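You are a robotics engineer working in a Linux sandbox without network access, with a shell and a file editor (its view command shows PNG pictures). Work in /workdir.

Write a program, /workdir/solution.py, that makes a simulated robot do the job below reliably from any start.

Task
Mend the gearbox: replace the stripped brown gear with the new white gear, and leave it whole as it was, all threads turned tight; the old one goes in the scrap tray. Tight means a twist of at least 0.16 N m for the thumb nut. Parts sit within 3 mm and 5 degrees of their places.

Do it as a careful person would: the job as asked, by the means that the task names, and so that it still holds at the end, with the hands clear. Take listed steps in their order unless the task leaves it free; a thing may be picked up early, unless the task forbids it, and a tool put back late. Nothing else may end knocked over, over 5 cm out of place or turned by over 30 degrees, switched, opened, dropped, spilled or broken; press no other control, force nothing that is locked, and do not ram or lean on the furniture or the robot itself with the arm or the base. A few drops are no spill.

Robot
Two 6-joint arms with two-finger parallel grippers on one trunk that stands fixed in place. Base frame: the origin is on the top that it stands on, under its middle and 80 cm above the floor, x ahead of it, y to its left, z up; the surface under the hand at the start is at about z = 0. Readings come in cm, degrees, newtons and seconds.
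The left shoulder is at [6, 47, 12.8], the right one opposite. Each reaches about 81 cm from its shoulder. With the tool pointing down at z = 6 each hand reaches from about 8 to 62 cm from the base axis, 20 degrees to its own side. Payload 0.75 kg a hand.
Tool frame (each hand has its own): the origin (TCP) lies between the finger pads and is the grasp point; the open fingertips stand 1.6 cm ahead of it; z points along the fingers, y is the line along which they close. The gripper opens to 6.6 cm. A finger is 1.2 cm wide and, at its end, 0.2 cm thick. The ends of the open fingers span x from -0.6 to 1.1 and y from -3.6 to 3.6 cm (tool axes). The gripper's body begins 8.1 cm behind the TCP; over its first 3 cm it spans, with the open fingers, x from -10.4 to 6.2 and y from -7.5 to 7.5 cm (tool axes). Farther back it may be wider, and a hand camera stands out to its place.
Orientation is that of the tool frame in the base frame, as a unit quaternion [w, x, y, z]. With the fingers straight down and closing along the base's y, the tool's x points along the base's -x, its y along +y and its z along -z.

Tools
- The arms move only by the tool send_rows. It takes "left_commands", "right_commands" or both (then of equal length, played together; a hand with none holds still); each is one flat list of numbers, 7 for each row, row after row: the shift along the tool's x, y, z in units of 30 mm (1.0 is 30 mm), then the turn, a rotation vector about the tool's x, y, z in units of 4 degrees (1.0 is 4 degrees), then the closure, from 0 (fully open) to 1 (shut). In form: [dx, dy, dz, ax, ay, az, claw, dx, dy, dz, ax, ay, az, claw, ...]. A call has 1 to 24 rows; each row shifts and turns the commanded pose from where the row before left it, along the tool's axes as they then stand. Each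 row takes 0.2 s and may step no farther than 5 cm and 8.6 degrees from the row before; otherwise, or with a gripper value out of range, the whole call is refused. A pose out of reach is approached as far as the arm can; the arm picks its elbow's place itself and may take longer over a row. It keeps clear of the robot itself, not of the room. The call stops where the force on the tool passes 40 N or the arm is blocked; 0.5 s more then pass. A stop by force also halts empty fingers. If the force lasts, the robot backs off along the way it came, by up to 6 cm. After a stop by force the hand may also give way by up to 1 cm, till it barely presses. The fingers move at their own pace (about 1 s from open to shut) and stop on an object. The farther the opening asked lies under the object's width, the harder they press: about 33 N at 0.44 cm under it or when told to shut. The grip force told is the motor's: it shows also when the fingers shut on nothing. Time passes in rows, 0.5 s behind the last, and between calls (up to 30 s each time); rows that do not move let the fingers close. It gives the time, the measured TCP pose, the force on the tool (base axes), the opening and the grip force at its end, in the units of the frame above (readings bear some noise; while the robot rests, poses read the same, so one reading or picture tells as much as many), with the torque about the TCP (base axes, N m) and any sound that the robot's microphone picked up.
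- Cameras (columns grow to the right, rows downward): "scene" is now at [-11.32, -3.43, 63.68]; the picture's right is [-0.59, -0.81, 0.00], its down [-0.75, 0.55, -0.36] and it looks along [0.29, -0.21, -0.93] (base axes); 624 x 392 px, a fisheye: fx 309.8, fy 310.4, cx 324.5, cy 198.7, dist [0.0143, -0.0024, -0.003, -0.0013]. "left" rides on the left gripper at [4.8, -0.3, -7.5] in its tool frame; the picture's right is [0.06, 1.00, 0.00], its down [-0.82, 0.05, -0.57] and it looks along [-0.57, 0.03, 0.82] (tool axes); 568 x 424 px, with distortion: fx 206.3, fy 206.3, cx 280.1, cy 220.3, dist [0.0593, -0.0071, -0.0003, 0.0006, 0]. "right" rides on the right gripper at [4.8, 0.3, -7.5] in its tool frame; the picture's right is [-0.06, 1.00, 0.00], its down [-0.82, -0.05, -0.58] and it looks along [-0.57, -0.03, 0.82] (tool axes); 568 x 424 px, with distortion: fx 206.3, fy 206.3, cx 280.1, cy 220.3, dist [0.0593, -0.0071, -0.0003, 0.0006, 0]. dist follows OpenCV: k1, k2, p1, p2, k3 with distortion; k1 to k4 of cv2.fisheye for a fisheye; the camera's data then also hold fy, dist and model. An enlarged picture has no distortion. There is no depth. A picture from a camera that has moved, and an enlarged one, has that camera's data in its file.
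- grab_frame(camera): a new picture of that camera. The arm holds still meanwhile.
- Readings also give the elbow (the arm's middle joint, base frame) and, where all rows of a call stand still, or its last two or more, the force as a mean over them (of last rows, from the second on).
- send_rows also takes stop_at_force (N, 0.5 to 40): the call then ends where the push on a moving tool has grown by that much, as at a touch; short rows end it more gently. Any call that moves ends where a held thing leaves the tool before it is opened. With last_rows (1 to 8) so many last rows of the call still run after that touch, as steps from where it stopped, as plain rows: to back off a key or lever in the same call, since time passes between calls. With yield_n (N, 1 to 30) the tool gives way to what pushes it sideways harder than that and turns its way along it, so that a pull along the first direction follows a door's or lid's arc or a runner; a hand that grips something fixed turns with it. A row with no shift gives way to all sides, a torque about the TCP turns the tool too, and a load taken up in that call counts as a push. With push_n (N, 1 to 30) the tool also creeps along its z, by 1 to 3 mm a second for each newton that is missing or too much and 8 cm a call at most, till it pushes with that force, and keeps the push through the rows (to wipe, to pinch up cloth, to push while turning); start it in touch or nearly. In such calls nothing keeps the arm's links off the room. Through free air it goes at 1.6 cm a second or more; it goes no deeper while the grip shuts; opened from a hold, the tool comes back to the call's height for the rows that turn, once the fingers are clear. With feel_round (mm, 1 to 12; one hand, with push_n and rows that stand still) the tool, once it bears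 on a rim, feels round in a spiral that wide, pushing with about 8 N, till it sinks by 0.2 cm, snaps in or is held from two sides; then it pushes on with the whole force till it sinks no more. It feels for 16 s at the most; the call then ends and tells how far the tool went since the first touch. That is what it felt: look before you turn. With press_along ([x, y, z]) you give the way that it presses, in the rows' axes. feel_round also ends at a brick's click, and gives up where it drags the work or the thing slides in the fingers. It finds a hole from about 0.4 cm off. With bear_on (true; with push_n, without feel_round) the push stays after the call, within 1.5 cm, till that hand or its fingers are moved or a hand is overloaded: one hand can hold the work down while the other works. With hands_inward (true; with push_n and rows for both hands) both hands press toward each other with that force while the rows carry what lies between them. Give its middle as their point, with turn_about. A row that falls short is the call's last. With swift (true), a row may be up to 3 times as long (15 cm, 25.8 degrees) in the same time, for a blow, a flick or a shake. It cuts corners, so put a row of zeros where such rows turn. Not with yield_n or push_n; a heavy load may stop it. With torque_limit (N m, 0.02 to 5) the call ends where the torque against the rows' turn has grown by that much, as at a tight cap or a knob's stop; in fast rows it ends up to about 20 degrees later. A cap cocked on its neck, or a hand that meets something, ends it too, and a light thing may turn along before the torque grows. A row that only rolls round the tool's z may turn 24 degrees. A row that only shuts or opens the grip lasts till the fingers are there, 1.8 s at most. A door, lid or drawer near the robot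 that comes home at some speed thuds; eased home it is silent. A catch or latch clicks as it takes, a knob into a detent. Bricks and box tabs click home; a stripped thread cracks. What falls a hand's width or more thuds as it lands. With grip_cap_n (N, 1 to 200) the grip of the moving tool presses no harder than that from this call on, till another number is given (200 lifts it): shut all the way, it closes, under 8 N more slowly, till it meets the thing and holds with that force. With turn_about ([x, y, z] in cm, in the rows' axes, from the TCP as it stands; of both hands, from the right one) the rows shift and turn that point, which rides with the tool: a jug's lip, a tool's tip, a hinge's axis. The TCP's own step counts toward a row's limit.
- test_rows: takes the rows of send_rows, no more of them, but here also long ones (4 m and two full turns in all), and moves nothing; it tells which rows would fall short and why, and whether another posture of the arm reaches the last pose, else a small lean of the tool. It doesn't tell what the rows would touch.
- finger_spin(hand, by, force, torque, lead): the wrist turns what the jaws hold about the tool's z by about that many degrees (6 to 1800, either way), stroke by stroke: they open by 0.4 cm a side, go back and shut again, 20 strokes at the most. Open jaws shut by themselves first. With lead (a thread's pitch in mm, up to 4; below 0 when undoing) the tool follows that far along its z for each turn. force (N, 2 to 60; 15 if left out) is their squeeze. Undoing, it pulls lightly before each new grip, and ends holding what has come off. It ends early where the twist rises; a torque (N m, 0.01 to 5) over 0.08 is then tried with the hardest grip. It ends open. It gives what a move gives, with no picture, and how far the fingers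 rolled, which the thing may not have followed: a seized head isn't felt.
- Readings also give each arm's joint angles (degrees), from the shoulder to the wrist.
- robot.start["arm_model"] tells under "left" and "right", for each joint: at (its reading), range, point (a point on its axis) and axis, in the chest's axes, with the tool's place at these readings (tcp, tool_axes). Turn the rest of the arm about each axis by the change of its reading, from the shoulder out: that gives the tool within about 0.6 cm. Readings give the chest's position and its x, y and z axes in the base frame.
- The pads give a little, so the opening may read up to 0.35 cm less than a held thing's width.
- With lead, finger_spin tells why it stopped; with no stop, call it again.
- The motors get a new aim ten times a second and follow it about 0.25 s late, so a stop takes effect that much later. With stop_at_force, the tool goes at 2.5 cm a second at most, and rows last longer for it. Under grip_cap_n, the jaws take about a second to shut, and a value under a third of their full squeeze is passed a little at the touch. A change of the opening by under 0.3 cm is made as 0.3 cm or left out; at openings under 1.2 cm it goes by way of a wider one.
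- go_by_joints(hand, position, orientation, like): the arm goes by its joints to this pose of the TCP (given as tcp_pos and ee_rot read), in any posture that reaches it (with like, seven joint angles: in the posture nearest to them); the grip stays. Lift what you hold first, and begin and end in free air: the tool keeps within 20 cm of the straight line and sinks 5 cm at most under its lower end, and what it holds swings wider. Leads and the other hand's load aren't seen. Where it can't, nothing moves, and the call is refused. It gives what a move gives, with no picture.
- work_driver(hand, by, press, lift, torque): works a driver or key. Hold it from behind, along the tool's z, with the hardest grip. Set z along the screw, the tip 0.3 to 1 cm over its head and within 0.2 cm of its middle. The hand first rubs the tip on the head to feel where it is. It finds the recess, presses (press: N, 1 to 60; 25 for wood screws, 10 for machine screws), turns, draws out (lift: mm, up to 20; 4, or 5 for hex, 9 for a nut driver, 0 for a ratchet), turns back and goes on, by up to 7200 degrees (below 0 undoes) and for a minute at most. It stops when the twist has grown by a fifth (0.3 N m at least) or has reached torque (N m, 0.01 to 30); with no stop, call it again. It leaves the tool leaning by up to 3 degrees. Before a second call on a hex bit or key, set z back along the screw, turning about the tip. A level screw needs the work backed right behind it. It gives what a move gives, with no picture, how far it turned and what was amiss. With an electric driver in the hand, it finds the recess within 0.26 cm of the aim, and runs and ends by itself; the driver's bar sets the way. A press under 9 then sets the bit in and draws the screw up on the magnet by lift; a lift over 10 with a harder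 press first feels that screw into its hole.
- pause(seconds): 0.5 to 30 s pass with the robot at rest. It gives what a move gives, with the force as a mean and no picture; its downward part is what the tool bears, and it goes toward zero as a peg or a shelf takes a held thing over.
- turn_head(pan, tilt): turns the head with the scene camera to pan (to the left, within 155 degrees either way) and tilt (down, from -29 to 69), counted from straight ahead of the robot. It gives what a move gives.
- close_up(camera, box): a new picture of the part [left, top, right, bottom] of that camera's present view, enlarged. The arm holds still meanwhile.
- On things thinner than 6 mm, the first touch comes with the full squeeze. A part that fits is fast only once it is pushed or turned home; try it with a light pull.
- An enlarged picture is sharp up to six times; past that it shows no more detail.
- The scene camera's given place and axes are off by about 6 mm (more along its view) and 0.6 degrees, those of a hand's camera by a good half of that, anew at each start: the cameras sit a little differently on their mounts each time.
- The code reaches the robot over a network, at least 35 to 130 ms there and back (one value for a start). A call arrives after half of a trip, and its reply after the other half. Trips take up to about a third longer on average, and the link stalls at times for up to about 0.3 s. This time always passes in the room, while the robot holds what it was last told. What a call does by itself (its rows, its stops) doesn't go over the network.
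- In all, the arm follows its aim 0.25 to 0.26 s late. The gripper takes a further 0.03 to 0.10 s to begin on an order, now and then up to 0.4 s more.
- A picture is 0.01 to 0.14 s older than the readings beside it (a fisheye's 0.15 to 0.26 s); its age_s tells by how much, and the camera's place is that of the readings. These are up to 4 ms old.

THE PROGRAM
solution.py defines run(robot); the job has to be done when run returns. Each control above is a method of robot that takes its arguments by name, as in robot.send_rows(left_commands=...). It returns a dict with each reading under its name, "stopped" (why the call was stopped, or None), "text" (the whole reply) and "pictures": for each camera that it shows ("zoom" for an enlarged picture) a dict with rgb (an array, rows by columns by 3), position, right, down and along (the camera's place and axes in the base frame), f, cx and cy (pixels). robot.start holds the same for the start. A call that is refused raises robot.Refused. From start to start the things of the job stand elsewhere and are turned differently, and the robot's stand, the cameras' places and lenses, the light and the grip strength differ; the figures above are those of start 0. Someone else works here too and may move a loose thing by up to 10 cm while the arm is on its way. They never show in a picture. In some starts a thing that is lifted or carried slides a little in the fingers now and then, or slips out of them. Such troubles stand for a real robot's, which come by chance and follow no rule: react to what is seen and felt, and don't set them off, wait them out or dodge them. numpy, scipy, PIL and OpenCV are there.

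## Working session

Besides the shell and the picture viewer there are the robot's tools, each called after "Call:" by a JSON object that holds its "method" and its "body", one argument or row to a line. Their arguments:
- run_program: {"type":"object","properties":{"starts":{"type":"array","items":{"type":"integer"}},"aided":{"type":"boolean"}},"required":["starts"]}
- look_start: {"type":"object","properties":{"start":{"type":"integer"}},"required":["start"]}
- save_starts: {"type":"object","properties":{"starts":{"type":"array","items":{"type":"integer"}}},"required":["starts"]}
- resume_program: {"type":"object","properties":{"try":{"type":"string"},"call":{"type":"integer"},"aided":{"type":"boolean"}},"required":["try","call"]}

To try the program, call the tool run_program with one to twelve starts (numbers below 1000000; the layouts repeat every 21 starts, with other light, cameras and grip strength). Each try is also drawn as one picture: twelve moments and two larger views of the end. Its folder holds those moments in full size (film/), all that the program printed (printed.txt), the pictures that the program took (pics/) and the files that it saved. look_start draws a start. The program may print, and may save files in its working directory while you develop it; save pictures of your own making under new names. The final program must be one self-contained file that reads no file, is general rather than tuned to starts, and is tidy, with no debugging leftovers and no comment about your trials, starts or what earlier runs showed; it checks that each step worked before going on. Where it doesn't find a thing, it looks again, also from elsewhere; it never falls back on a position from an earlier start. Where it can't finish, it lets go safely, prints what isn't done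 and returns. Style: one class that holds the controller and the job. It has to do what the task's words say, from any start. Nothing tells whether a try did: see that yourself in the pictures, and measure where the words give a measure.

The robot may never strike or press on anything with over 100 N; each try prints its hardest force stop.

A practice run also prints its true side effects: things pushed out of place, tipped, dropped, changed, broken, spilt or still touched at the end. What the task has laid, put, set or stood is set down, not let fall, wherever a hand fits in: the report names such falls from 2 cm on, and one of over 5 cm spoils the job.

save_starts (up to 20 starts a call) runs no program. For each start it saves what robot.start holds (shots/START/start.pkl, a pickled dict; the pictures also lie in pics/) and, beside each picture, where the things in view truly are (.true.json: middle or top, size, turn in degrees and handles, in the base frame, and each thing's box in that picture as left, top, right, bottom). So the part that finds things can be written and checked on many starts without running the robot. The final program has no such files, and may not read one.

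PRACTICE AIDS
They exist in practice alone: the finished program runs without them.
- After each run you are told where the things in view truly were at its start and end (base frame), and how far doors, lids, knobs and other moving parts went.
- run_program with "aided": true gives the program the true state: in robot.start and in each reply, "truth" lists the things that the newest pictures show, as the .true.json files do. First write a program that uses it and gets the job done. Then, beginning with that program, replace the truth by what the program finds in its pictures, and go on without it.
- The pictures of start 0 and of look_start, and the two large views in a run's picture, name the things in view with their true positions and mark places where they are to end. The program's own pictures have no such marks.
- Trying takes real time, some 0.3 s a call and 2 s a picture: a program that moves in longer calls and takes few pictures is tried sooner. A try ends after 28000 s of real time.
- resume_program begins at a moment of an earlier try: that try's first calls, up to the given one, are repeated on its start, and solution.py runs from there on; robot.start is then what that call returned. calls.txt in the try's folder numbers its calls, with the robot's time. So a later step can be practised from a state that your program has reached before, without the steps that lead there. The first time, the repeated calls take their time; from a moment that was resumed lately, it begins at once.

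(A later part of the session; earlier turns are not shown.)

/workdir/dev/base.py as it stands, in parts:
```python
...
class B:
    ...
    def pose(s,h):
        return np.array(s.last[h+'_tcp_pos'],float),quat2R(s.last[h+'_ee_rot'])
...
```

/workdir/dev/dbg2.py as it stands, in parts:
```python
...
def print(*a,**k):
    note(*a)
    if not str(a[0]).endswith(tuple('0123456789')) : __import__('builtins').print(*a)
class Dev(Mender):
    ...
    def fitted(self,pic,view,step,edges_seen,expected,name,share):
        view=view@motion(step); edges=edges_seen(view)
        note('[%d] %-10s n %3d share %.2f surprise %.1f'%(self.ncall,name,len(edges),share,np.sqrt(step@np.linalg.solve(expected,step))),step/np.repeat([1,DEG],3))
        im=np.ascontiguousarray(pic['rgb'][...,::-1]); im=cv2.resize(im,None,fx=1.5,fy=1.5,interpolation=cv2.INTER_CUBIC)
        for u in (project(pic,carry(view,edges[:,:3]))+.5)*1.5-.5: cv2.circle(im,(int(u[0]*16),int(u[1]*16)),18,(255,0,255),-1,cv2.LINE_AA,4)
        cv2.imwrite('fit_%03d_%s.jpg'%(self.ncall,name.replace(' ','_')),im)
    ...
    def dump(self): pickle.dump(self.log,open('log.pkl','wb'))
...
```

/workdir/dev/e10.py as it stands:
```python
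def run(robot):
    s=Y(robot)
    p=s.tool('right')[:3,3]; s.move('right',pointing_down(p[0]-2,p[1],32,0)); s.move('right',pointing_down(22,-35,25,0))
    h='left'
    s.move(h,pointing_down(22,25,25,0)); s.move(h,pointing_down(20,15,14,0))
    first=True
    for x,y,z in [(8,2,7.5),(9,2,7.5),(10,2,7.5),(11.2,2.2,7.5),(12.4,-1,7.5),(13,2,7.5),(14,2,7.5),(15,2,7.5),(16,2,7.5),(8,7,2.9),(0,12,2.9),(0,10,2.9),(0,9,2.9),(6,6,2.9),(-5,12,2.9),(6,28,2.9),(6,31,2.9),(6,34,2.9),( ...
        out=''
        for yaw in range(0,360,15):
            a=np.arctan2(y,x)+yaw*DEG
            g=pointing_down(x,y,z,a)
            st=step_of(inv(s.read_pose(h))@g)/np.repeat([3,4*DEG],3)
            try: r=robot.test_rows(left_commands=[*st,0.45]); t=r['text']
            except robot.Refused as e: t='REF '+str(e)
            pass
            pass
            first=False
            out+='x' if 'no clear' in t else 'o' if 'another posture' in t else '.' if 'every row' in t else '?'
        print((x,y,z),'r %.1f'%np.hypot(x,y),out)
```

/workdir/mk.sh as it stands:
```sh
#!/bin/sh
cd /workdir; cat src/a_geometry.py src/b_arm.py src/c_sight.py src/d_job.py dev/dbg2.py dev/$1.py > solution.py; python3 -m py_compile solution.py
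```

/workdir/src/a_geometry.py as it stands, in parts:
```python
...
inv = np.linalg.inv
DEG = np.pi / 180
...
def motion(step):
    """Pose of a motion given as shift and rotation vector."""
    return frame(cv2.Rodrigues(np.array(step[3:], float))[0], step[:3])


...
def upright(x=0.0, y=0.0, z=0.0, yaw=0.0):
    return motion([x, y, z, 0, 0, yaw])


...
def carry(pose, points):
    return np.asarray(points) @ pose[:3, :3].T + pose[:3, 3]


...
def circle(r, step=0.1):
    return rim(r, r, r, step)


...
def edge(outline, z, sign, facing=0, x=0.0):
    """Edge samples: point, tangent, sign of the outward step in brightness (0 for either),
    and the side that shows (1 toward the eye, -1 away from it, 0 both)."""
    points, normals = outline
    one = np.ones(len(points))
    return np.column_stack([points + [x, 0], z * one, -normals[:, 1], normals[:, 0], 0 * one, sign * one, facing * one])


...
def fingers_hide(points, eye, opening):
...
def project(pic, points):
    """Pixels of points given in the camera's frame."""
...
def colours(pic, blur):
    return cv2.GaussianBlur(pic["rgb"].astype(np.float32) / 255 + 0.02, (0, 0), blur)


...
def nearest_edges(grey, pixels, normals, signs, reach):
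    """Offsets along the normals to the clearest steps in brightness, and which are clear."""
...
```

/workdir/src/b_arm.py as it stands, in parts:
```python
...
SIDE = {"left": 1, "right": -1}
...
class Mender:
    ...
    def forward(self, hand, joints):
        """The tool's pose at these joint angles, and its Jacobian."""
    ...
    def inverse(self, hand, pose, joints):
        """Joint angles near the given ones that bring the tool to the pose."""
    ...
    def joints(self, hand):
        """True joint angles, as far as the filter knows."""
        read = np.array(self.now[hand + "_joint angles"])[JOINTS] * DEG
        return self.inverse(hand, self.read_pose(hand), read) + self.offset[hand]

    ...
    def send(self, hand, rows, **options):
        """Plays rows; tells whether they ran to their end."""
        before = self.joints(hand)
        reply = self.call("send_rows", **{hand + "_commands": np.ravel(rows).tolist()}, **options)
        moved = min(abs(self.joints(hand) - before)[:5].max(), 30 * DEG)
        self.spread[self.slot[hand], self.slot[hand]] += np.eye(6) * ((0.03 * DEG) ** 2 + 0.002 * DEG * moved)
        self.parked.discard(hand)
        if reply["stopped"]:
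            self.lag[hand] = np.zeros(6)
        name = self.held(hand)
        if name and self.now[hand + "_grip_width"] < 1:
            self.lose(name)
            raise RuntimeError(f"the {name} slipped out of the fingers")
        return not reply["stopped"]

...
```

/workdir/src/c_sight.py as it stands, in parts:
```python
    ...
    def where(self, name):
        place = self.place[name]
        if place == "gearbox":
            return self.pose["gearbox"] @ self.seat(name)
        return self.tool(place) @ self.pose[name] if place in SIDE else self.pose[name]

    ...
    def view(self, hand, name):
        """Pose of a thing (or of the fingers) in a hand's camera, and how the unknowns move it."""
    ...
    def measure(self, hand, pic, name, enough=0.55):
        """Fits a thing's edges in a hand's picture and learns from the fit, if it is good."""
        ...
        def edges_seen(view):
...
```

View /tmp/m1.jpg

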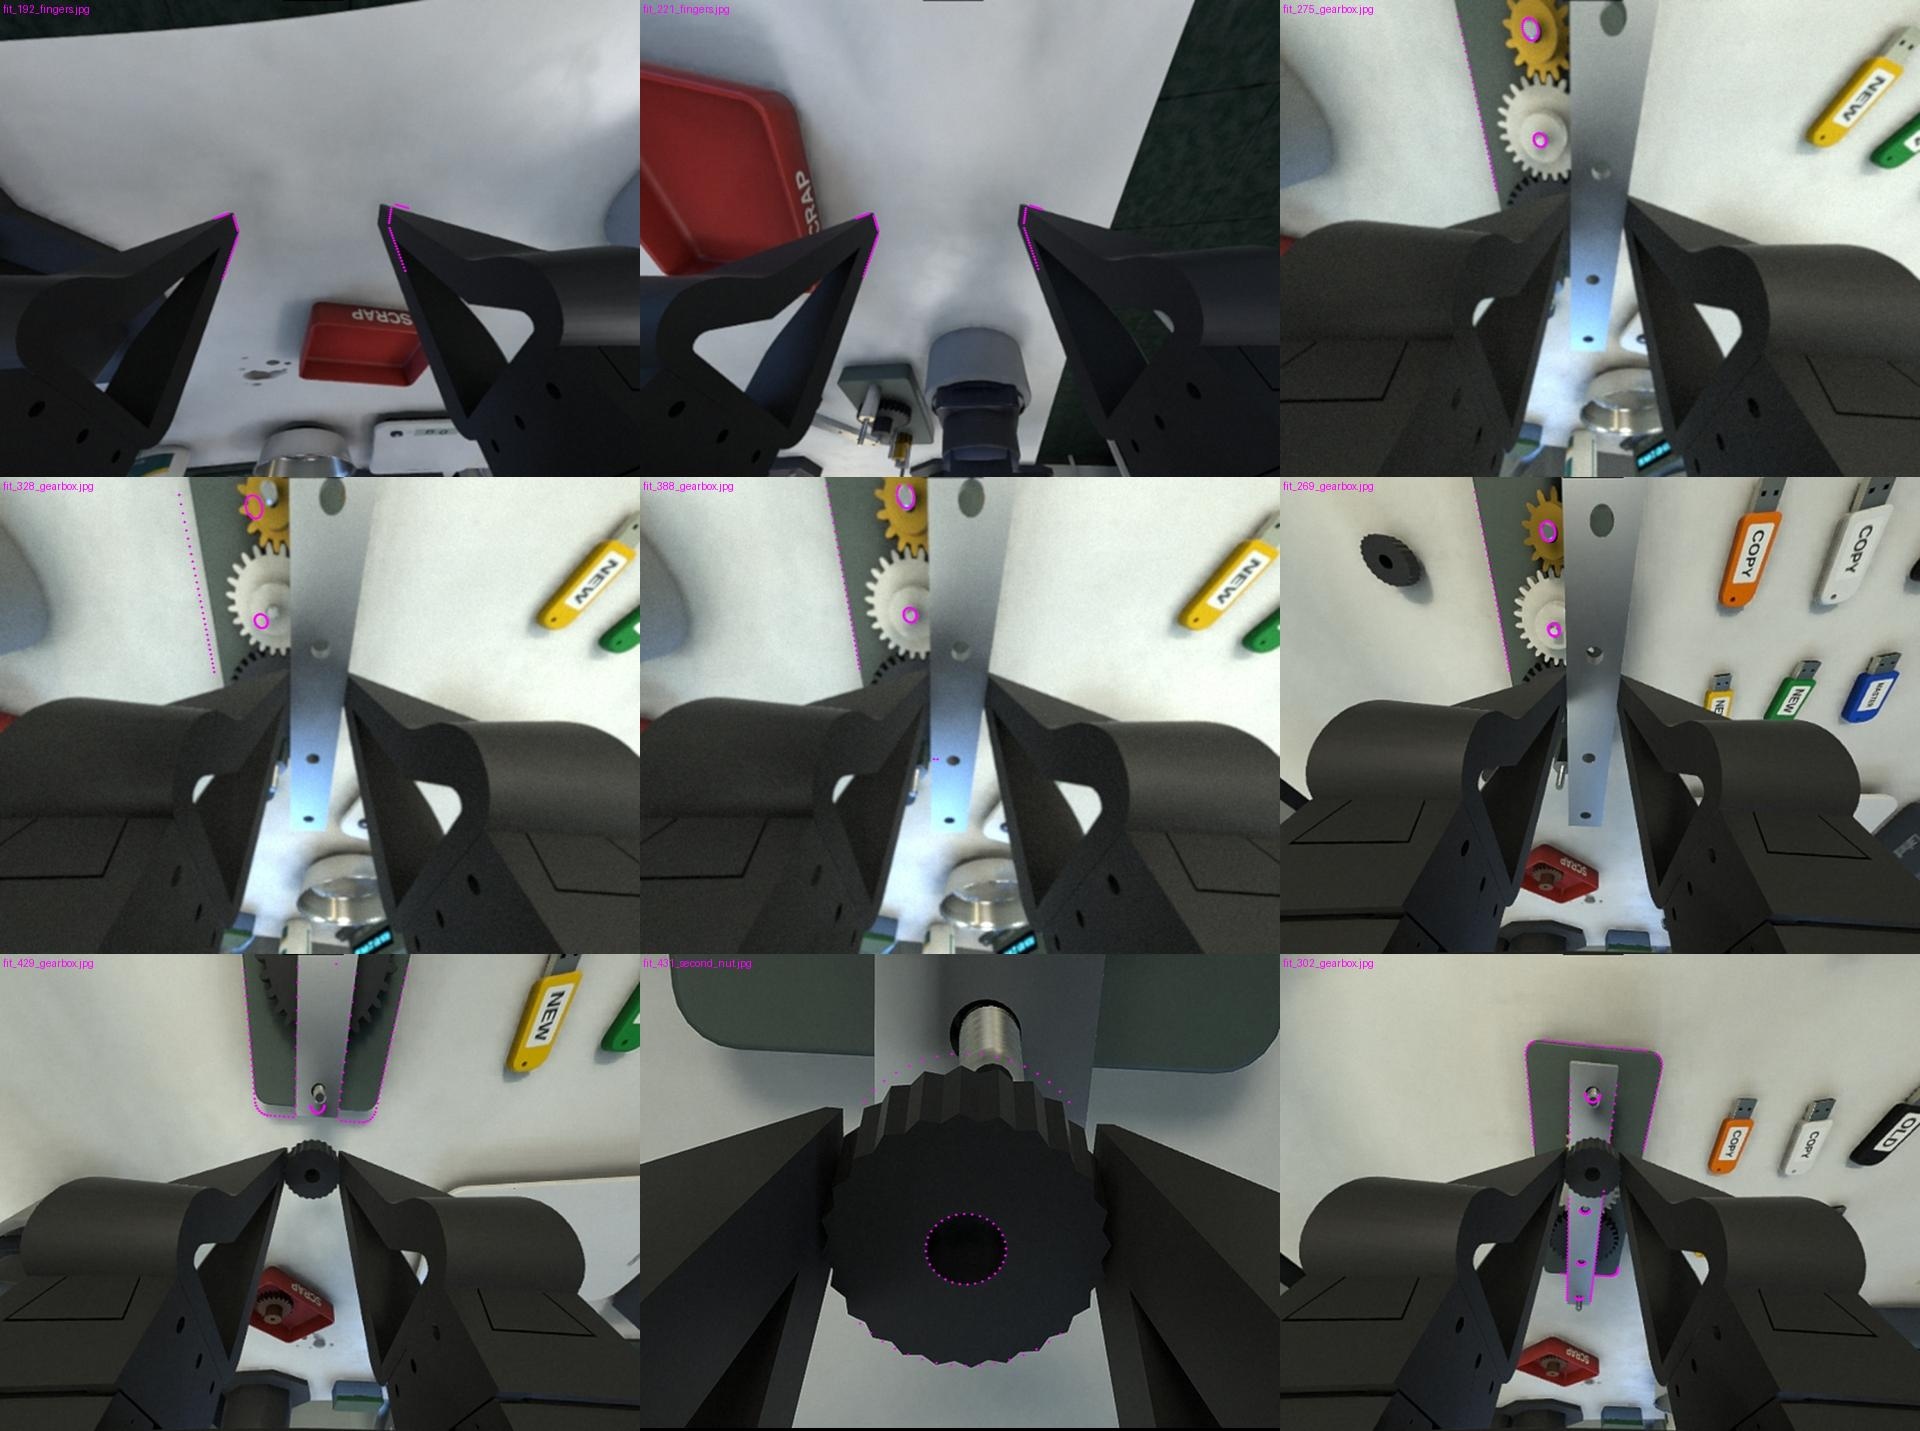

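```bash
cd /workdir && grep -h "fingers  " runs/01[48]*/printed.txt runs/018*/dev.txt | grep "share 1.00" | awk 'NR%2==1' | cut -c1-100; cat > dev/off.py <<'EOF'
"""offline harness: exec current sources, load m_*.pkl"""
import pickle,sys,os,glob
src=''.join(open('/workdir/src/'+f).read() for f in ('a_geometry.py','b_arm.py','c_sight.py','d_job.py'))
exec(compile(src,'sol','exec'))
np.set_printoptions(precision=2, suppress=True, linewidth=200)
class Off(Mender):
    def __init__(self,d): self.__dict__.update(d); self.last=None
    def fitted(self,pic,view,step,edges_seen,expected,name,share):
        self.last=dict(pic=pic,view=view@motion(step),step=step,edges=edges_seen(view@motion(step)),share=share,surprise=np.sqrt(step@np.linalg.solve(expected,step)),sig=np.sqrt(expected.diagonal())/np.repeat([1,DEG],3))
def load(f):
    d,hand,pic,name=pickle.load(open(f,'rb')); return Off(d),hand,pic,name
def draw(L,out,z=1.5,gamma=1):
    im=np.ascontiguousarray(L['pic']['rgb'][...,::-1]); im=(255*(im/255)**gamma).astype(np.uint8); im=cv2.resize(im,None,fx=z,fy=z,interpolation=cv2.INTER_CUBIC)
    for u in (project(L['pic'],carry(L['view'],L['edges'][:,:3]))+.5)*z-.5: cv2.circle(im,(int(u[0]*16),int(u[1]*16)),18,(255,0,255),-1,cv2.LINE_AA,4)
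    cv2.imwrite(out,im)
def line(L): return 'n %3d share %.2f surprise %.1f %s sig %s'%(len(L['edges']),L['share'],L['surprise'],L['step']/np.repeat([1,DEG],3),L['sig'])
EOF
cat > /tmp/t1.py <<'EOF'
exec(open('/workdir/dev/off.py').read())
for i,f in enumerate(['018_start12/m_421','018_start12/m_423','018_start12/m_431','018_start0/m_335','018_start0/m_343','018_start0/m_462']):
    s,h,p,n=load('/workdir/runs/'+f+'.pkl'); s.measure(h,p,n); print(f,line(s.last)); draw(s.last,'/tmp/o%d.jpg'%i,gamma=.5)
EOF
python3 /tmp/t1.py; python3 dev/mont.py /tmp/m1.jpg 3 640 /tmp/o[0-5].jpg
```

```text
[181] fingers    n  66 share 1.00 surprise 1.2 [ 0.07 -0.04 -0.02 -0.16  0.01  0.23]
[11] fingers    n  66 share 1.00 surprise 2.2 [-0.19 -0.18  0.6   0.01  0.01  0.05]
[10] fingers    n  66 share 1.00 surprise 2.5 [-0.08  0.15  0.72  0.05  0.03 -0.13]
[12] fingers    n  66 share 1.00 surprise 1.5 [ 0.22 -0.15 -0.05  0.18  0.02 -0.23]
[160] fingers    n  66 share 1.00 surprise 1.8 [-0.01  0.02  0.01  0.01  0.02  0.22]
[187] fingers    n  66 share 1.00 surprise 1.2 [ 0.07 -0.04 -0.01 -0.17  0.01  0.23]
[11] fingers    n  66 share 1.00 surprise 2.2 [-0.19 -0.18  0.6   0.01  0.01  0.05]
[182] fingers    n  66 share 1.00 surprise 1.3 [-0.27 -0.16  0.19  0.06 -0.04 -0.04]
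[11] fingers    n  66 share 1.00 surprise 1.3 [-0.21  0.1   0.03 -0.16 -0.02  0.19]
[207] fingers    n  66 share 1.00 surprise 2.0 [-0.09 -0.22  0.56  0.    0.02  0.07]
[10] fingers    n  66 share 1.00 surprise 1.0 [ 0.28  0.03  0.08 -0.06  0.03  0.05]
[84] fingers    n  66 share 1.00 surprise 2.6 [-0.39  0.24  0.63 -0.07 -0.02  0.07]
[12] fingers    n  66 share 1.00 surprise 0.8 [-0.03 -0.19 -0.12  0.01 -0.01  0.1 ]
[194] fingers    n  66 share 1.00 surprise 1.2 [-0.15  0.26  0.13 -0.11 -0.01  0.04]
[10] fingers    n  66 share 1.00 surprise 2.5 [-0.08  0.15  0.72  0.05  0.03 -0.12]
018_start12/m_421 n  88 share 0.81 surprise 0.6 [ 0.26  0.32 -0.06 -0.05 -0.02  0.07] sig [0.89 0.98 0.29 0.35 0.58 3.19]
018_start12/m_423 n  88 share 0.57 surprise 1.1 [ 0.1   0.01  0.13  0.02 -0.2   0.02] sig [0.13 0.12 0.14 0.3  0.45 3.19]
018_start12/m_431 n  65 share 0.60 surprise 0.3 [ 0.02  0.   -0.01  0.01  0.17 -0.  ] sig [0.11 0.04 0.09 0.52 0.92 1.51]
018_start0/m_335 n  88 share 0.62 surprise 0.8 [ 0.03 -0.02  0.08  0.11 -0.29 -0.09] sig [0.14 0.12 0.13 0.32 0.48 3.15]
018_start0/m_343 n  66 share 0.61 surprise 0.8 [ 0.01 -0.    0.07  0.02 -0.05  0.  ] sig [0.11 0.04 0.09 0.53 0.92 1.51]
018_start0/m_462 n  67 share 0.63 surprise 0.3 [ 0.   -0.01 -0.01  0.01 -0.19  0.  ] sig [0.11 0.04 0.09 0.52 0.92 1.51]
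```

View /tmp/m1.jpg

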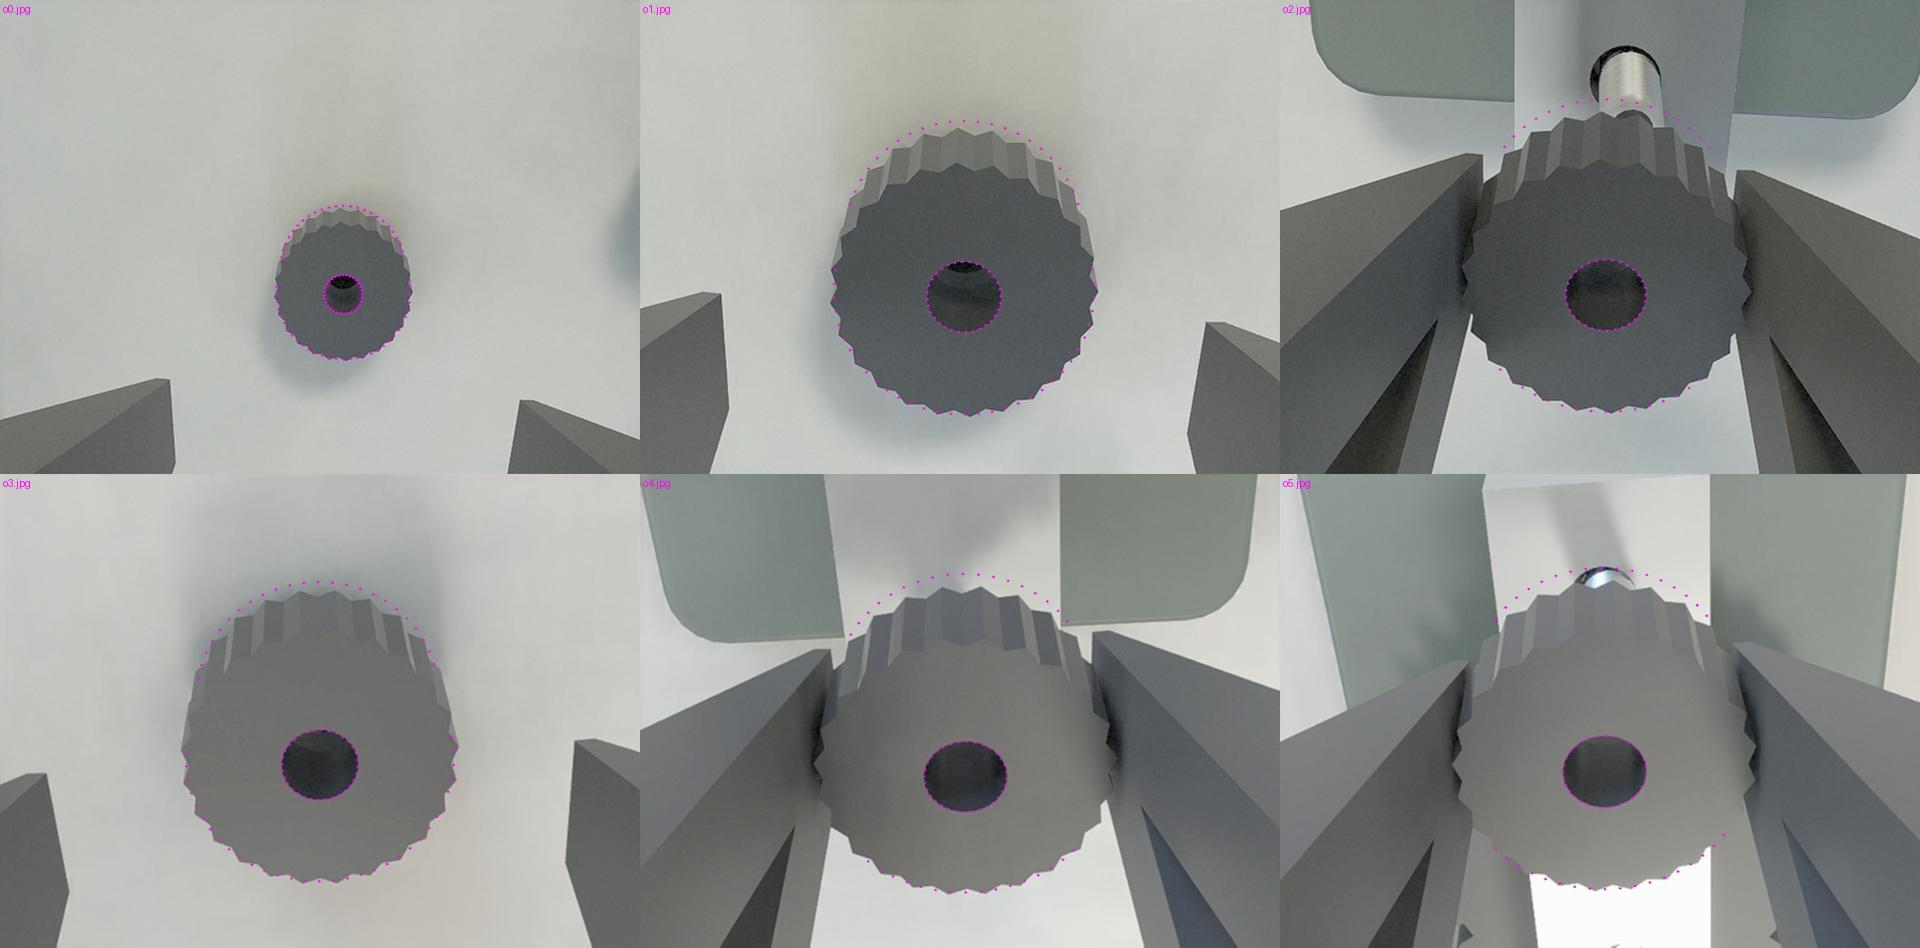

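```bash
cd /workdir && cat > /tmp/t2.py <<'EOF'
exec(open('/workdir/dev/off.py').read())
from scipy.optimize import least_squares
def knurl(rt,rr):
    P=[];N=[]
    for k in range(24):
        for s in(1,-1):
            a=np.array([rt,0]); b=rr*np.array([np.cos(7.5*DEG),s*np.sin(7.5*DEG)]); d=b-a; n=np.array([s*d[1],-s*d[0]]); n/=np.linalg.norm(n)
            R=upright(yaw=k*15*DEG)[:2,:2]
            for t in(.35,.65): P.append(R@(a+t*d)); N.append(R@n)
    return np.array(P),np.array(N)
res=[]
for f in sorted(glob.glob('/workdir/runs/018_*/m_*.pkl')):
    d,hand,pic,name=pickle.load(open(f,'rb'))
    if 'nut' not in name: continue
    s=Off(d); 
    if not s.measure(hand,pic,name): continue
    L=s.last; view=L['view']
    if np.linalg.norm(view[:3,3])>13.5: continue
    grey=colours(pic,1.0).mean(2); mount=s.pose[hand+' camera']; op=s.now[hand+'_grip_width']
    def model(p):
        V=view@motion([p[0],p[1],p[2],0,0,p[3]]); o=knurl(1.2,p[4])
        return V,np.vstack([edge(o,1.4,1),edge(o,p[5],1),edge(circle(.33),1.4,1)*np.r_[p[6]/.33,p[6]/.33,1,1,1,1,1,1]])
    best=None
    for y0 in np.array([-5,0,5])*DEG:
        p=np.array([0,0,0,y0,1.11,.4,.33])
        for reach in (8,5,3,2):
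            V,E=model(p); eye=inv(V)[:3,3]; rad=E[:,:2]/np.linalg.norm(E[:,:2],axis=1,keepdims=True); c=((eye[:2]-E[:,:2])*rad).sum(1)/np.linalg.norm(eye[:2]-E[:,:2],axis=1)
            idx=np.arange(len(E)); keep=np.where(idx<96,c<-.35,np.where(idx<192,c>.35,True))&~fingers_hide(carry(mount,carry(V,E[:,:3])),mount[:3,3],op)
            E=E[keep]; px=project(pic,carry(V,E[:,:3])); al=project(pic,carry(V,E[:,:3]+.01*E[:,3:6]))-px; nr=al[:,::-1]*[-1,1]/np.linalg.norm(al,axis=1,keepdims=True)
            off,cl=nearest_edges(grey,px,nr,E[:,6],reach); goal=(px*nr).sum(1)+off
            def r(p):
                V,E=model(p); return ((project(pic,carry(V,E[keep,:3]))*nr).sum(1)-goal)*cl
            o=least_squares(r,p,loss='cauchy',f_scale=reach/4); p=o.x
        sh=np.mean(cl&(abs(r(p))<.7))
        if best is None or sh>best[0]: best=(sh,p)
    print(f[14:],s.place[name],'share %.2f'%best[0],best[1].round(3).tolist())
    res.append((f,s.place[name],best[0],best[1],view@motion([*best[1][:3],0,0,0])))
R=np.array([r[3] for r in res if r[2]>.85]); print(len(R)); print(np.median(R,0).round(3).tolist(),R.std(0).round(3).tolist())
pickle.dump(res,open('/tmp/nutref.pkl','wb'))
EOF
python3 /tmp/t2.py | tail -32
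```

```text
018_start12/m_452.pkl left share 0.94 [0.094, 0.004, -0.182, 0.034, 1.13, 0.361, 0.333]
018_start12/m_459.pkl left share 0.92 [0.083, 0.004, -0.153, 0.034, 1.132, 0.368, 0.334]
018_start2/m_076.pkl left share 0.64 [-0.175, -0.022, 0.246, -0.011, 1.131, 0.427, 0.374]
018_start2/m_081.pkl table share 0.98 [-0.02, -0.002, 0.055, -0.004, 1.131, 0.352, 0.332]
018_start2/m_156.pkl left share 0.60 [0.053, 0.0, -0.133, -0.066, 1.136, 0.104, 0.346]
018_start2/m_161.pkl table share 0.95 [-0.016, -0.005, 0.045, -0.062, 1.13, 0.381, 0.331]
018_start2/m_317.pkl table share 0.98 [0.004, -0.0, -0.009, -0.013, 1.129, 0.377, 0.332]
018_start2/m_326.pkl left share 0.66 [0.299, 0.033, -0.606, 0.065, 1.279, 0.055, 0.363]
018_start2/m_398.pkl table share 0.96 [0.006, -0.0, -0.013, -0.06, 1.132, 0.378, 0.333]
018_start2/m_406.pkl left share 1.00 [0.047, 0.004, -0.086, -0.051, 1.13, 0.369, 0.333]
018_start2/m_422.pkl left share 0.97 [0.048, 0.005, -0.085, -0.05, 1.128, 0.368, 0.334]
018_start2/m_437.pkl left share 0.99 [0.049, 0.005, -0.09, -0.048, 1.132, 0.373, 0.333]
018_start2/m_453.pkl left share 0.98 [0.326, 0.033, -0.576, 0.083, 1.274, 0.305, 0.354]
018_start3/m_073.pkl left share 0.77 [-0.138, -0.011, 0.209, -0.045, 1.132, 0.368, 0.35]
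018_start3/m_078.pkl table share 1.00 [0.223, 0.02, -0.64, 0.086, 1.273, 0.285, 0.351]
018_start3/m_147.pkl right share 0.70 [-0.141, -0.005, 0.194, -0.012, 1.133, 0.422, 0.365]
018_start3/m_410.pkl table share 0.95 [-0.031, -0.006, 0.073, -0.032, 1.131, 0.372, 0.332]
018_start3/m_420.pkl left share 0.87 [0.291, 0.021, -0.559, 0.111, 1.276, 0.262, 0.354]
018_start3/m_510.pkl table share 0.98 [0.022, -0.0, -0.052, -0.007, 1.131, 0.385, 0.332]
018_start3/m_519.pkl right share 0.89 [0.033, -0.001, -0.058, -0.002, 1.13, 0.379, 0.332]
018_start4/m_071.pkl right share 1.00 [0.017, -0.002, -0.03, -0.041, 1.132, 0.394, 0.332]
018_start4/m_076.pkl table share 0.99 [-0.017, 0.003, 0.037, -0.045, 1.133, 0.382, 0.331]
018_start4/m_137.pkl right share 0.76 [-0.255, 0.018, 0.355, -0.127, 1.129, 0.389, 0.347]
018_start4/m_142.pkl table share 1.00 [-0.01, -0.0, 0.022, -0.129, 1.13, 0.377, 0.332]
018_start4/m_316.pkl table share 0.98 [-0.016, 0.002, 0.037, -0.061, 1.131, 0.377, 0.332]
018_start4/m_327.pkl right share 0.99 [0.007, -0.001, -0.015, -0.044, 1.129, 0.382, 0.331]
018_start4/m_399.pkl table share 0.97 [0.269, -0.034, -0.641, -0.002, 1.273, 0.309, 0.353]
018_start4/m_407.pkl right share 0.91 [0.031, -0.003, -0.052, 0.126, 1.132, 0.383, 0.332]
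018_start7/m_073.pkl left share 0.61 [0.046, 0.006, -0.129, -0.107, 1.133, 0.121, 0.342]
018_start7/m_146.pkl table share 0.99 [-0.001, -0.0, 0.001, 0.014, 1.131, 0.38, 0.332]
36
[0.017, -0.0, -0.038, -0.01, 1.131, 0.369, 0.332] [0.098, 0.01, 0.217, 0.079, 0.052, 0.03, 0.007]
```

```bash
cd /workdir && grep -h "settle" runs/018*/dev.txt | cut -c1-70 | tr '\n' ';' | cut -c1-3000; echo; cat > /tmp/t3.py <<'EOF'
exec(open('/workdir/dev/off.py').read())
for run,a,b,hand in (('018_start0',342,354,'right'),('018_start0',461,473,'right'),('018_start12',304,316,'left'),('018_start12',334,346,'left')):
    L=pickle.load(open('/workdir/runs/%s/log.pkl'%run,'rb'))
    d,_,_,_=pickle.load(open(sorted(glob.glob('/workdir/runs/%s/m_*.pkl'%run))[3],'rb')); s=Off(d); s.offset={h:np.zeros(6) for h in SIDE}
    print(run); prev=None
    for i in range(a,b):
        name,k,r=L[i]; s.now=r; q=s.joints(hand)/DEG
        rows=np.array(k.get(hand+'_commands',[0]*7)).reshape(-1,7)
        if prev is not None: print(i+1,len(rows),'cmd',(rows[:,:3].sum(0)*3*[-1,1,-1]).round(2),(rows[:,3:6].sum(0)*4).round(2),'tcp',np.array(r[hand+'_tcp_pos']),'dq',(q-prev).round(2))
        prev=q
EOF
python3 /tmp/t3.py
```

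```text
[235] settle [0.03 0.17 0.03] yaw -0.06 calls 10;[252] settle [ 0.02 -0.06  0.08] yaw -0.09 calls 10;[268] settle [-0.01 -0.03 -0.09] yaw 0.28 calls 10;[284] settle [0.07 0.12 0.06] yaw -0.05 calls 10;[301] settle [0.08 0.08 0.06] yaw -0.14 calls 10;[326] settle [-0.01  0.01 -0.07] yaw -0.09 calls 2;[353] settle [-0.01 -0.14 -0.08] yaw 0.03 calls 10;[366] settle [0.01 0.02 0.09] yaw -0.17 calls 7;[472] settle [ 0.03  0.04 -0.08] yaw 0.11 calls 10;[236] settle [0.05 0.03 0.03] yaw -0.16 calls 10;[273] settle [ 0.03 -0.01 -0.03] yaw 0.05 calls 2;[315] settle [0.   0.12 0.04] yaw -0.22 calls 10;[328] settle [-0.03 -0.02  0.01] yaw 0.17 calls 6;[345] settle [-0.11 -0.02  0.08] yaw 0.02 calls 10;[354] settle [-0.02 -0.01 -0.  ] yaw 0.14 calls 2;[437] settle [0.   0.01 0.04] yaw 0.16 calls 6;[445] settle [0.01 0.02 0.01] yaw 0.11 calls 1;[453] settle [-0.02 -0.02 -0.09] yaw -0.04 calls 1;[460] settle [ 0.01 -0.    0.09] yaw -0.06 calls 1;[285] settle [-0.01 -0.03 -0.02] yaw 0.06 calls 2;[308] settle [ 0.02  0.02 -0.01] yaw 0.15 calls 6;[328] settle [ 0.01  0.03 -0.03] yaw 0.02 calls 2;[416] settle [0.07 0.02 0.05] yaw -0.03 calls 10;[431] settle [-0.02  0.01  0.02] yaw 0.09 calls 9;[447] settle [-0.13  0.06 -0.05] yaw 0.10 calls 10;[460] settle [0.02 0.01 0.08] yaw -0.03 calls 7;[241] settle [ 0.02 -0.03  0.09] yaw -0.12 calls 8;[258] settle [ 0.03 -0.09  0.01] yaw 0.08 calls 10;[280] settle [ 0.03  0.03 -0.12] yaw 0.08 calls 3;[400] settle [ 0.09  0.06 -0.08] yaw 0.05 calls 10;[422] settle [-0.02 -0.01 -0.08] yaw 0.10 calls 2;[527] settle [-0.01 -0.    0.01] yaw 0.17 calls 8;[245] settle [0.17 0.1  0.02] yaw 0.23 calls 10;[254] settle [ 0.   -0.02 -0.07] yaw 0.06 calls 3;[270] settle [-0.07  0.01 -0.08] yaw 0.24 calls 10;[294] settle [-0.02 -0.02 -0.07] yaw 0.08 calls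 5;[307] settle [0.03 0.01 0.03] yaw 0.03 calls 7;[328] settle [-0.02 -0.   -0.09] yaw 0.18 calls 1;[417] settle [ 0.08  0.07 -0.  ] yaw 0.15 calls 10;

018_start0Traceback (most recent call last):
  File "/tmp/t3.py", line 7, in <module>
    name,k,r=L[i]; s.now=r; q=s.joints(hand)/DEG
                              ~~~~~~~~^^^^^^
  File "sol", line 383, in joints
KeyError: 'right_joint angles'
```

```bash
cd /workdir && sed -i 's/s.now=r;/s.now.update(r);/' /tmp/t3.py && python3 /tmp/t3.py; sed -n '/fit white/,/fit bar/p' runs/018_start0/dev.txt | grep -v ">>\|truth\| at " | tail -32 | cut -c1-130
```

```text
018_start0
344 1 cmd [ 0.   -0.19  0.42] [ 0.54 -0.13  0.37] tcp [21.8  -1.54  8.81] dq [ 0.54  0.82  0.42 -0.88 -0.03  0.81]
345 1 cmd [ 0.1  -0.07  0.22] [-0.66 -1.44 -0.3 ] tcp [21.79 -1.19  8.72] dq [-0.01 -0.12  0.34  0.37 -1.38 -0.4 ]
346 1 cmd [-0.31 -0.04 -0.02] [-0.34  0.64  0.19] tcp [21.61 -1.35  8.7 ] dq [ 0.02 -0.06  0.16  0.3   0.4  -0.05]
347 1 cmd [ 0.06 -0.33 -0.08] [ 0.41 -0.23  0.35] tcp [21.88 -1.37  8.69] dq [-0.26  0.    0.01 -0.13 -0.21 -0.23]
348 1 cmd [ 0.07  0.39 -0.27] [-0.53  0.53  0.2 ] tcp [21.84 -1.51  8.68] dq [-0.17  0.02 -0.01  0.4   0.42  0.06]
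349 1 cmd [ 0.18 -0.11 -0.01] [-0.09 -0.57 -0.41] tcp [21.88 -1.25  8.68] dq [-0.03 -0.03  0.04  0.2  -0.79 -0.07]
350 1 cmd [-0.28  0.17  0.31] [0.76 0.59 0.01] tcp [21.95 -1.55  8.7 ] dq [ 0.02 -0.04  0.04 -0.52  0.7   0.22]
351 1 cmd [ 0.35  0.14 -0.2 ] [ 0.05 -0.42 -0.35] tcp [21.74 -1.51  8.7 ] dq [ 0.33  0.02 -0.03 -0.19  0.13 -0.04]
352 1 cmd [-0.04 -0.29 -0.09] [ 0.18 -0.14  0.56] tcp [21.86 -1.2   8.71] dq [ 0.05 -0.02 -0.01 -0.18 -0.93  0.26]
353 1 cmd [-0.36 -0.05 -0.06] [-0.79  0.85 -0.13] tcp [21.8  -1.54  8.63] dq [-0.34  0.01  0.16  0.69  0.75 -0.5 ]
354 7 cmd [ 0.15  0.28 -1.38] [ 0.6   0.39 -0.06] tcp [21.89 -1.39  8.32] dq [ 0.1   0.09  0.45 -0.36 -1.13  0.19]
018_start0
463 1 cmd [-0.13  0.19 -0.53] [0.18 0.51 0.35] tcp [ 18.49 -18.59   8.88] dq [ -4.4  -29.93  45.33   0.18 -14.72  -4.59]
464 1 cmd [0.1  0.02 0.37] [-0.49 -0.43  0.67] tcp [ 18.28 -18.66   8.83] dq [0.16 0.05 0.07 0.24 0.3  0.46]
465 1 cmd [ 0.14 -0.11 -0.06] [ 0.57 -0.35 -0.86] tcp [ 18.49 -18.61   8.82] dq [-0.05  0.04 -0.04 -0.46 -0.31 -0.01]
466 1 cmd [-0.07  0.2  -0.  ] [-0.66  0.23  0.19] tcp [ 18.26 -18.52   8.82] dq [ 0.06 -0.05  0.05  0.69 -0.06 -0.18]
467 1 cmd [-0.1  -0.19  0.  ] [0.64 0.23 0.21] tcp [ 18.44 -18.59   8.81] dq [-0.09 -0.01  0.03 -0.46 -0.08  0.12]
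468 1 cmd [-0.02  0.11 -0.01] [-0.45 -0.01 -0.28] tcp [ 18.36 -18.72   8.8 ] dq [ 0.04  0.07 -0.04 -0.    0.49 -0.03]
469 1 cmd [ 0.25 -0.01 -0.02] [ 0.07 -0.63  0.07] tcp [ 18.29 -18.57   8.83] dq [-0.   -0.03 -0.05  0.4  -0.23 -0.18]
470 1 cmd [-0.02 -0.19  0.04] [0.54 0.05 0.24] tcp [ 18.44 -18.56   8.82] dq [ 0.02 -0.06  0.09 -0.45 -0.34  0.13]
471 1 cmd [-0.16  0.19 -0.01] [-0.49  0.34  0.2 ] tcp [ 18.37 -18.51   8.81] dq [-0.01  0.04 -0.03  0.29 -0.01 -0.05]
472 1 cmd [-0.09 -0.12 -0.01] [ 0.32  0.31 -0.09] tcp [ 18.41 -18.55   8.81] dq [ 0.04  0.03 -0.03 -0.23  0.1   0.05]
473 7 cmd [-0.13  0.12 -1.09] [-0.32  0.29 -0.05] tcp [ 18.37 -18.56   8.17] dq [-0.04  0.6   0.67  0.17 -1.21 -0.02]
018_start12
306 3 cmd [0.2  0.21 0.1 ] [-0.76  3.55 -0.35] tcp [23.64 29.4   8.94] dq [ 2.26  2.22  0.3  -3.93 -0.46  4.62]
307 1 cmd [-0.08 -0.19 -0.05] [ 0.38 -0.4   0.13] tcp [23.53 29.3   8.96] dq [ 0.25 -0.1   0.04  0.13 -0.05  0.19]
308 1 cmd [-0.03  0.02  0.03] [-0.34  0.24  0.38] tcp [23.53 29.31  8.96] dq [ 0.08 -0.01  0.02 -0.13  0.01  0.14]
309 1 cmd [ 0.01  0.02 -0.  ] [-0.15  0.02  0.12] tcp [23.61 29.29  8.98] dq [-0.01  0.03 -0.07 -0.14 -0.08 -0.19]
310 1 cmd [ 0.01 -0.09  0.02] [ 0.32 -0.   -0.65] tcp [23.53 29.26  8.96] dq [ 0.27  0.04  0.01 -0.12  0.09  0.33]
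311 1 cmd [-0.05  0.01 -0.01] [-0.23  0.42  0.27] tcp [23.51 29.26  8.96] dq [ 0.03 -0.03  0.02  0.    0.    0.03]
312 1 cmd [-0.07  0.02  0.  ] [-0.13  0.21 -0.12] tcp [23.49 29.44  8.98] dq [-0.06  0.01 -0.03 -0.23  0.48 -0.13]
313 1 cmd [0.14 0.23 0.17] [-0.21 -1.32 -0.38] tcp [23.53 29.18  8.97] dq [-0.04 -0.03  0.02  0.48 -0.68  0.33]
314 1 cmd [-0.19  0.    0.06] [0.39 0.26 0.27] tcp [23.53 29.27  9.04] dq [-0.32 -0.07 -0.1   0.27  0.35 -0.95]
315 1 cmd [-0.08 -0.04 -0.15] [-0.02  0.62 -0.22] tcp [23.57 29.46  9.04] dq [-0.09  0.02  0.   -0.37  0.33  0.08]
316 8 cmd [ 0.12 -0.19 -1.17] [ 0.4  -0.19 -0.25] tcp [23.69 29.34  8.65] dq [-0.02  0.44  0.42 -0.05 -1.3   0.57]
018_start12
336 1 cmd [-0.2   0.01 -0.36] [ 0.08 -0.09  0.27] tcp [23.51 29.42  9.03] dq [ 2.54  1.71  0.59 -4.06 -0.55  5.29]
337 1 cmd [0.08 0.12 0.34] [-0.55 -0.01  0.63] tcp [23.49 29.6   8.99] dq [-0.06  0.05  0.05 -0.25  0.32 -0.92]
338 1 cmd [0.25 0.35 0.2 ] [-0.3  -1.16 -1.58] tcp [23.66 29.47  9.08] dq [-0.46  0.01 -0.23  0.5  -0.26  0.12]
339 1 cmd [-0.16 -0.44 -0.23] [0.88 0.61 0.94] tcp [23.58 29.42  9.08] dq [ 0.03  0.04 -0.05  0.27  0.12 -0.02]
340 1 cmd [-0.11  0.05  0.01] [-0.13  0.4   0.44] tcp [23.56 29.59  9.08] dq [ 0.05  0.05 -0.02 -0.37  0.44 -0.04]
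341 1 cmd [ 0.26  0.02 -0.01] [-0.05 -0.65 -0.07] tcp [23.59 29.46  9.08] dq [-0.03 -0.02  0.    0.24 -0.34 -0.3 ]
342 1 cmd [-0.16 -0.06  0.01] [ 0.18  0.41 -0.53] tcp [23.59 29.46  9.08] dq [0. 0. 0. 0. 0. 0.]
343 1 cmd [-0.03 -0.03  0.  ] [ 0.09  0.09 -0.14] tcp [23.59 29.46  9.08] dq [-0.    0.01 -0.01  0.    0.01  0.32]
344 1 cmd [-0.03 -0.03  0.  ] [0.09 0.09 0.62] tcp [23.61 29.57  9.07] dq [-0.02 -0.04  0.07 -0.26  0.08 -0.06]
345 1 cmd [ 0.16 -0.03 -0.02] [ 0.04 -0.53 -0.08] tcp [23.45 29.48  9.09] dq [ 0.04 -0.03 -0.03  0.52  0.17 -0.21]
346 8 cmd [-0.14 -0.09 -1.17] [-0.25  0.69 -0.09] tcp [23.5  29.58  8.65] dq [-0.06  0.32  0.67 -0.3  -1.09  0.15]
[196] ease None to z 2.90 left [ 0.1  -0.03 -0.07] calls 1 F [-1.0, -0.1, 2.1]
[205] white gear n 100 share 0.56 surprise 0.8 [-0.01  0.01 -0.04  0.01  0.51  0.19]
[206] ease white gear to z 3.47 left [ 0.05 -0.06  0.05] calls 1 F [0.2, -0.5, 1.7]
[207] ease white gear to z 2.87 left [ 0.05  0.   -0.01] calls 1 F [0.1, -1.2, 2.1]
[210] white gear n 144 share 0.98 surprise 0.2 [-0.02 -0.01 -0.05  0.03  0.01  0.11]
[215] white gear n 151 share 0.99 surprise 2.0 [-0.52 -1.07 -0.14 -0.19 -0.03  1.25]
[217] white gear n 147 share 0.96 surprise 1.0 [-0.06  0.04  0.05  0.07 -0.07  0.09]
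[219] ease None to z 2.90 left [ 0.02 -0.09  0.  ] calls 1 F [-0.5, 0.6, 1.0]
[223] gearbox    n  89 share 0.73 surprise 0.3 [ 0.01 -0.09 -0.05 -0.01 -0.02  0.46]
[225] white gear n  89 share 0.96 surprise 0.4 [-0.01 -0.01  0.   -0.14  0.18  0.02]
[235] settle [0.03 0.17 0.03] yaw -0.06 calls 10
[237] ease white gear to z 7.69 left [-0.08 -0.12  0.59] calls 2 F [0.3, -0.5, 0.3]
[240] gearbox    n  94 share 0.94 surprise 2.4 [-0.54 -0.01  0.03  0.01  0.69 -0.05]
[242] white gear n  89 share 0.99 surprise 0.2 [ 0.    0.    0.   -0.01 -0.06  0.01]
[252] settle [ 0.02 -0.06  0.08] yaw -0.09 calls 10
[253] ease white gear to z 7.69 left [0.04 0.19 0.45] calls 1 F [0.0, 0.3, 5.0]
[256] gearbox    n  84 share 0.68 surprise 1.9 [ 0.45  0.01 -0.07 -0.   -0.65  0.02]
[258] white gear n  90 share 0.98 surprise 0.3 [-0.   -0.   -0.   -0.01  0.09 -0.03]
[268] settle [-0.01 -0.03 -0.09] yaw 0.28 calls 10
[269] ease white gear to z 7.69 left [0.04 0.08 0.62] calls 1 F [0.0, 1.5, 0.7]
[272] gearbox    n  91 share 0.74 surprise 0.8 [ 0.16 -0.    0.03 -0.03 -0.18 -0.  ]
[274] white gear n  90 share 0.98 surprise 0.2 [-0.   -0.   -0.   -0.01  0.06 -0.02]
[284] settle [0.07 0.12 0.06] yaw -0.05 calls 10
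[286] ease white gear to z 7.69 left [-0.06 -0.05  0.6 ] calls 2 F [0.0, -0.6, -0.4]
[289] gearbox    n  95 share 0.91 surprise 2.7 [-0.62 -0.03  0.04  0.03  0.82  0.03]
[291] white gear n  90 share 0.98 surprise 0.3 [ 0.    0.   -0.   -0.   -0.08  0.04]
[301] settle [0.08 0.08 0.06] yaw -0.14 calls 10
[302] ease white gear to z 7.69 left [ 0.15  0.07 -0.14] calls 1 F [0.8, 1.1, 1.7]
[303] ease white gear to z 4.99 left [0.02 0.08 0.4 ] calls 1 F [1.6, 2.7, 3.9]
[305] ease white gear to z 4.99 left [0.02 0.07 0.13] calls 1 F [2.1, 5.5, 2.9]
KEPT fit 306 t 417.2
===== fit bar
```

```bash
cd /workdir && cat > /tmp/t4.py <<'EOF'
exec(open('/workdir/dev/off.py').read())
pairs=[[] for _ in range(6)]; stuck=[[] for _ in range(6)]
for run in sorted(glob.glob('/workdir/runs/018_*')):
    L=pickle.load(open(run+'/log.pkl','rb'))
    d,_,_,_=pickle.load(open(sorted(glob.glob(run+'/m_*.pkl'))[0],'rb')); s=Off(d); s.offset={h:np.zeros(6) for h in SIDE}
    seqs=[];cur=[];prev={}
    for name,k,r in L:
        s.now.update(r)
        if name!='send_rows': continue
        hand='left' if 'left_commands' in k else 'right'
        rows=np.array(k[hand+'_commands']).reshape(-1,7); q=s.joints(hand)
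        if hand in prev and len(rows)==1 and abs(rows[0,:6]).sum()>0 and not r['stopped'] and abs(rows[0,:3]).max()<.2 and len(k)==1:
            P=s.forward(hand,prev[hand])[0]; c=s.inverse(hand,P@motion(rows[0,:6]*np.repeat([3,4*DEG],3)),prev[hand])-prev[hand]
            cur.append((c/DEG,(q-prev[hand])/DEG))
        else:
            if len(cur)>=3: seqs.append(cur)
            cur=[]
        prev[hand]=q
    for sq in seqs:
        c=np.array([a for a,b in sq]); dq=np.array([b for a,b in sq]); lag=np.cumsum(c-dq,0)
        for j in range(6):
            mv=[i for i in range(len(sq)) if abs(dq[i,j])>.12]
            for a,b in zip(mv,mv[1:]):
                if dq[a,j]*dq[b,j]<0: pairs[j].append(((lag[b,j]-lag[a,j])*np.sign(dq[b,j])/2,abs(dq[b,j]),abs(c[b,j])))
    if run.endswith('start12'):
        sq=max(seqs,key=len); c=np.array([a for a,b in sq]); dq=np.array([b for a,b in sq]); 
        for i in range(len(sq)): print('c',c[i],'dq',dq[i],'lag',np.cumsum(c-dq,0)[i])
for j in range(6):
    p=np.array(pairs[j]); print(j,len(p),'half band',np.percentile(p[:,0],[10,25,50,75,90]),'corr with move',np.corrcoef(p[:,0],p[:,1])[0,1].round(2))
EOF
python3 /tmp/t4.py
```

```text
c [ 0.44  0.78  0.18 -0.22 -0.56  0.67] dq [ 0.05  0.89  0.28 -0.08 -0.58  0.1 ] lag [ 0.38 -0.11 -0.1  -0.15  0.03  0.57]
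c [-0.28 -0.33 -0.4   0.37 -0.17  0.13] dq [ 0.02  0.03 -0.08  0.25 -0.09  0.31] lag [ 0.08 -0.46 -0.42 -0.02 -0.06  0.39]
c [ 0.02  0.03 -0.08 -0.52  0.33 -0.58] dq [-0.04 -0.01  0.08 -0.53 -0.03 -0.1 ] lag [ 0.14 -0.42 -0.58 -0.01  0.3  -0.1 ]
c [-0.04 -0.01  0.08  0.68 -0.37 -0.12] dq [-0.01  0.06 -0.11  0.38 -0.1  -0.13] lag [ 0.11 -0.49 -0.39  0.29  0.03 -0.09]
c [-0.01  0.06 -0.11 -0.09  0.48  0.19] dq [ 0.01 -0.07  0.08 -0.01 -0.13  0.01] lag [ 0.1  -0.36 -0.58  0.21  0.64  0.09]
c [ 0.01 -0.07  0.08 -0.01  0.21  0.  ] dq [ 0.06 -0.02  0.02  0.07  0.69  0.11] lag [ 0.04 -0.41 -0.52  0.13  0.16 -0.02]
c [ 0.41 -0.44 -0.47 -0.42 -0.63  0.49] dq [-0.01  0.09 -0.33 -0.2  -0.31  0.25] lag [ 0.46 -0.94 -0.66 -0.1  -0.16  0.23]
c [-0.28  0.33  0.4   0.34  0.67 -0.71] dq [ 0.15 -0.06  0.08  0.01  0.09 -0.18] lag [ 0.04 -0.56 -0.34  0.23  0.42 -0.3 ]
c [ 0.15 -0.06  0.08 -0.51  0.15  0.62] dq [-0.03 -0.05 -0.03 -0.1   0.32  0.02] lag [ 0.21 -0.56 -0.22 -0.17  0.25  0.29]
c [-0.03 -0.05 -0.03 -0.06 -0.41  0.1 ] dq [ 0.02 -0.02  0.07 -0.29 -0.26  0.08] lag [ 0.16 -0.59 -0.32  0.06  0.09  0.32]
0 20 half band [0.06 0.12 0.2  0.28 0.32] corr with move -0.41
1 12 half band [0.32 0.36 0.46 0.56 0.66] corr with move 0.59
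2 32 half band [-0.15  0.12  0.28  0.38  0.43] corr with move 0.11
3 155 half band [-0.03  0.02  0.08  0.12  0.18] corr with move -0.35
4 190 half band [-0.09 -0.03  0.05  0.11  0.17] corr with move -0.62
5 112 half band [-0.04  0.06  0.16  0.25  0.33] corr with move -0.12
```

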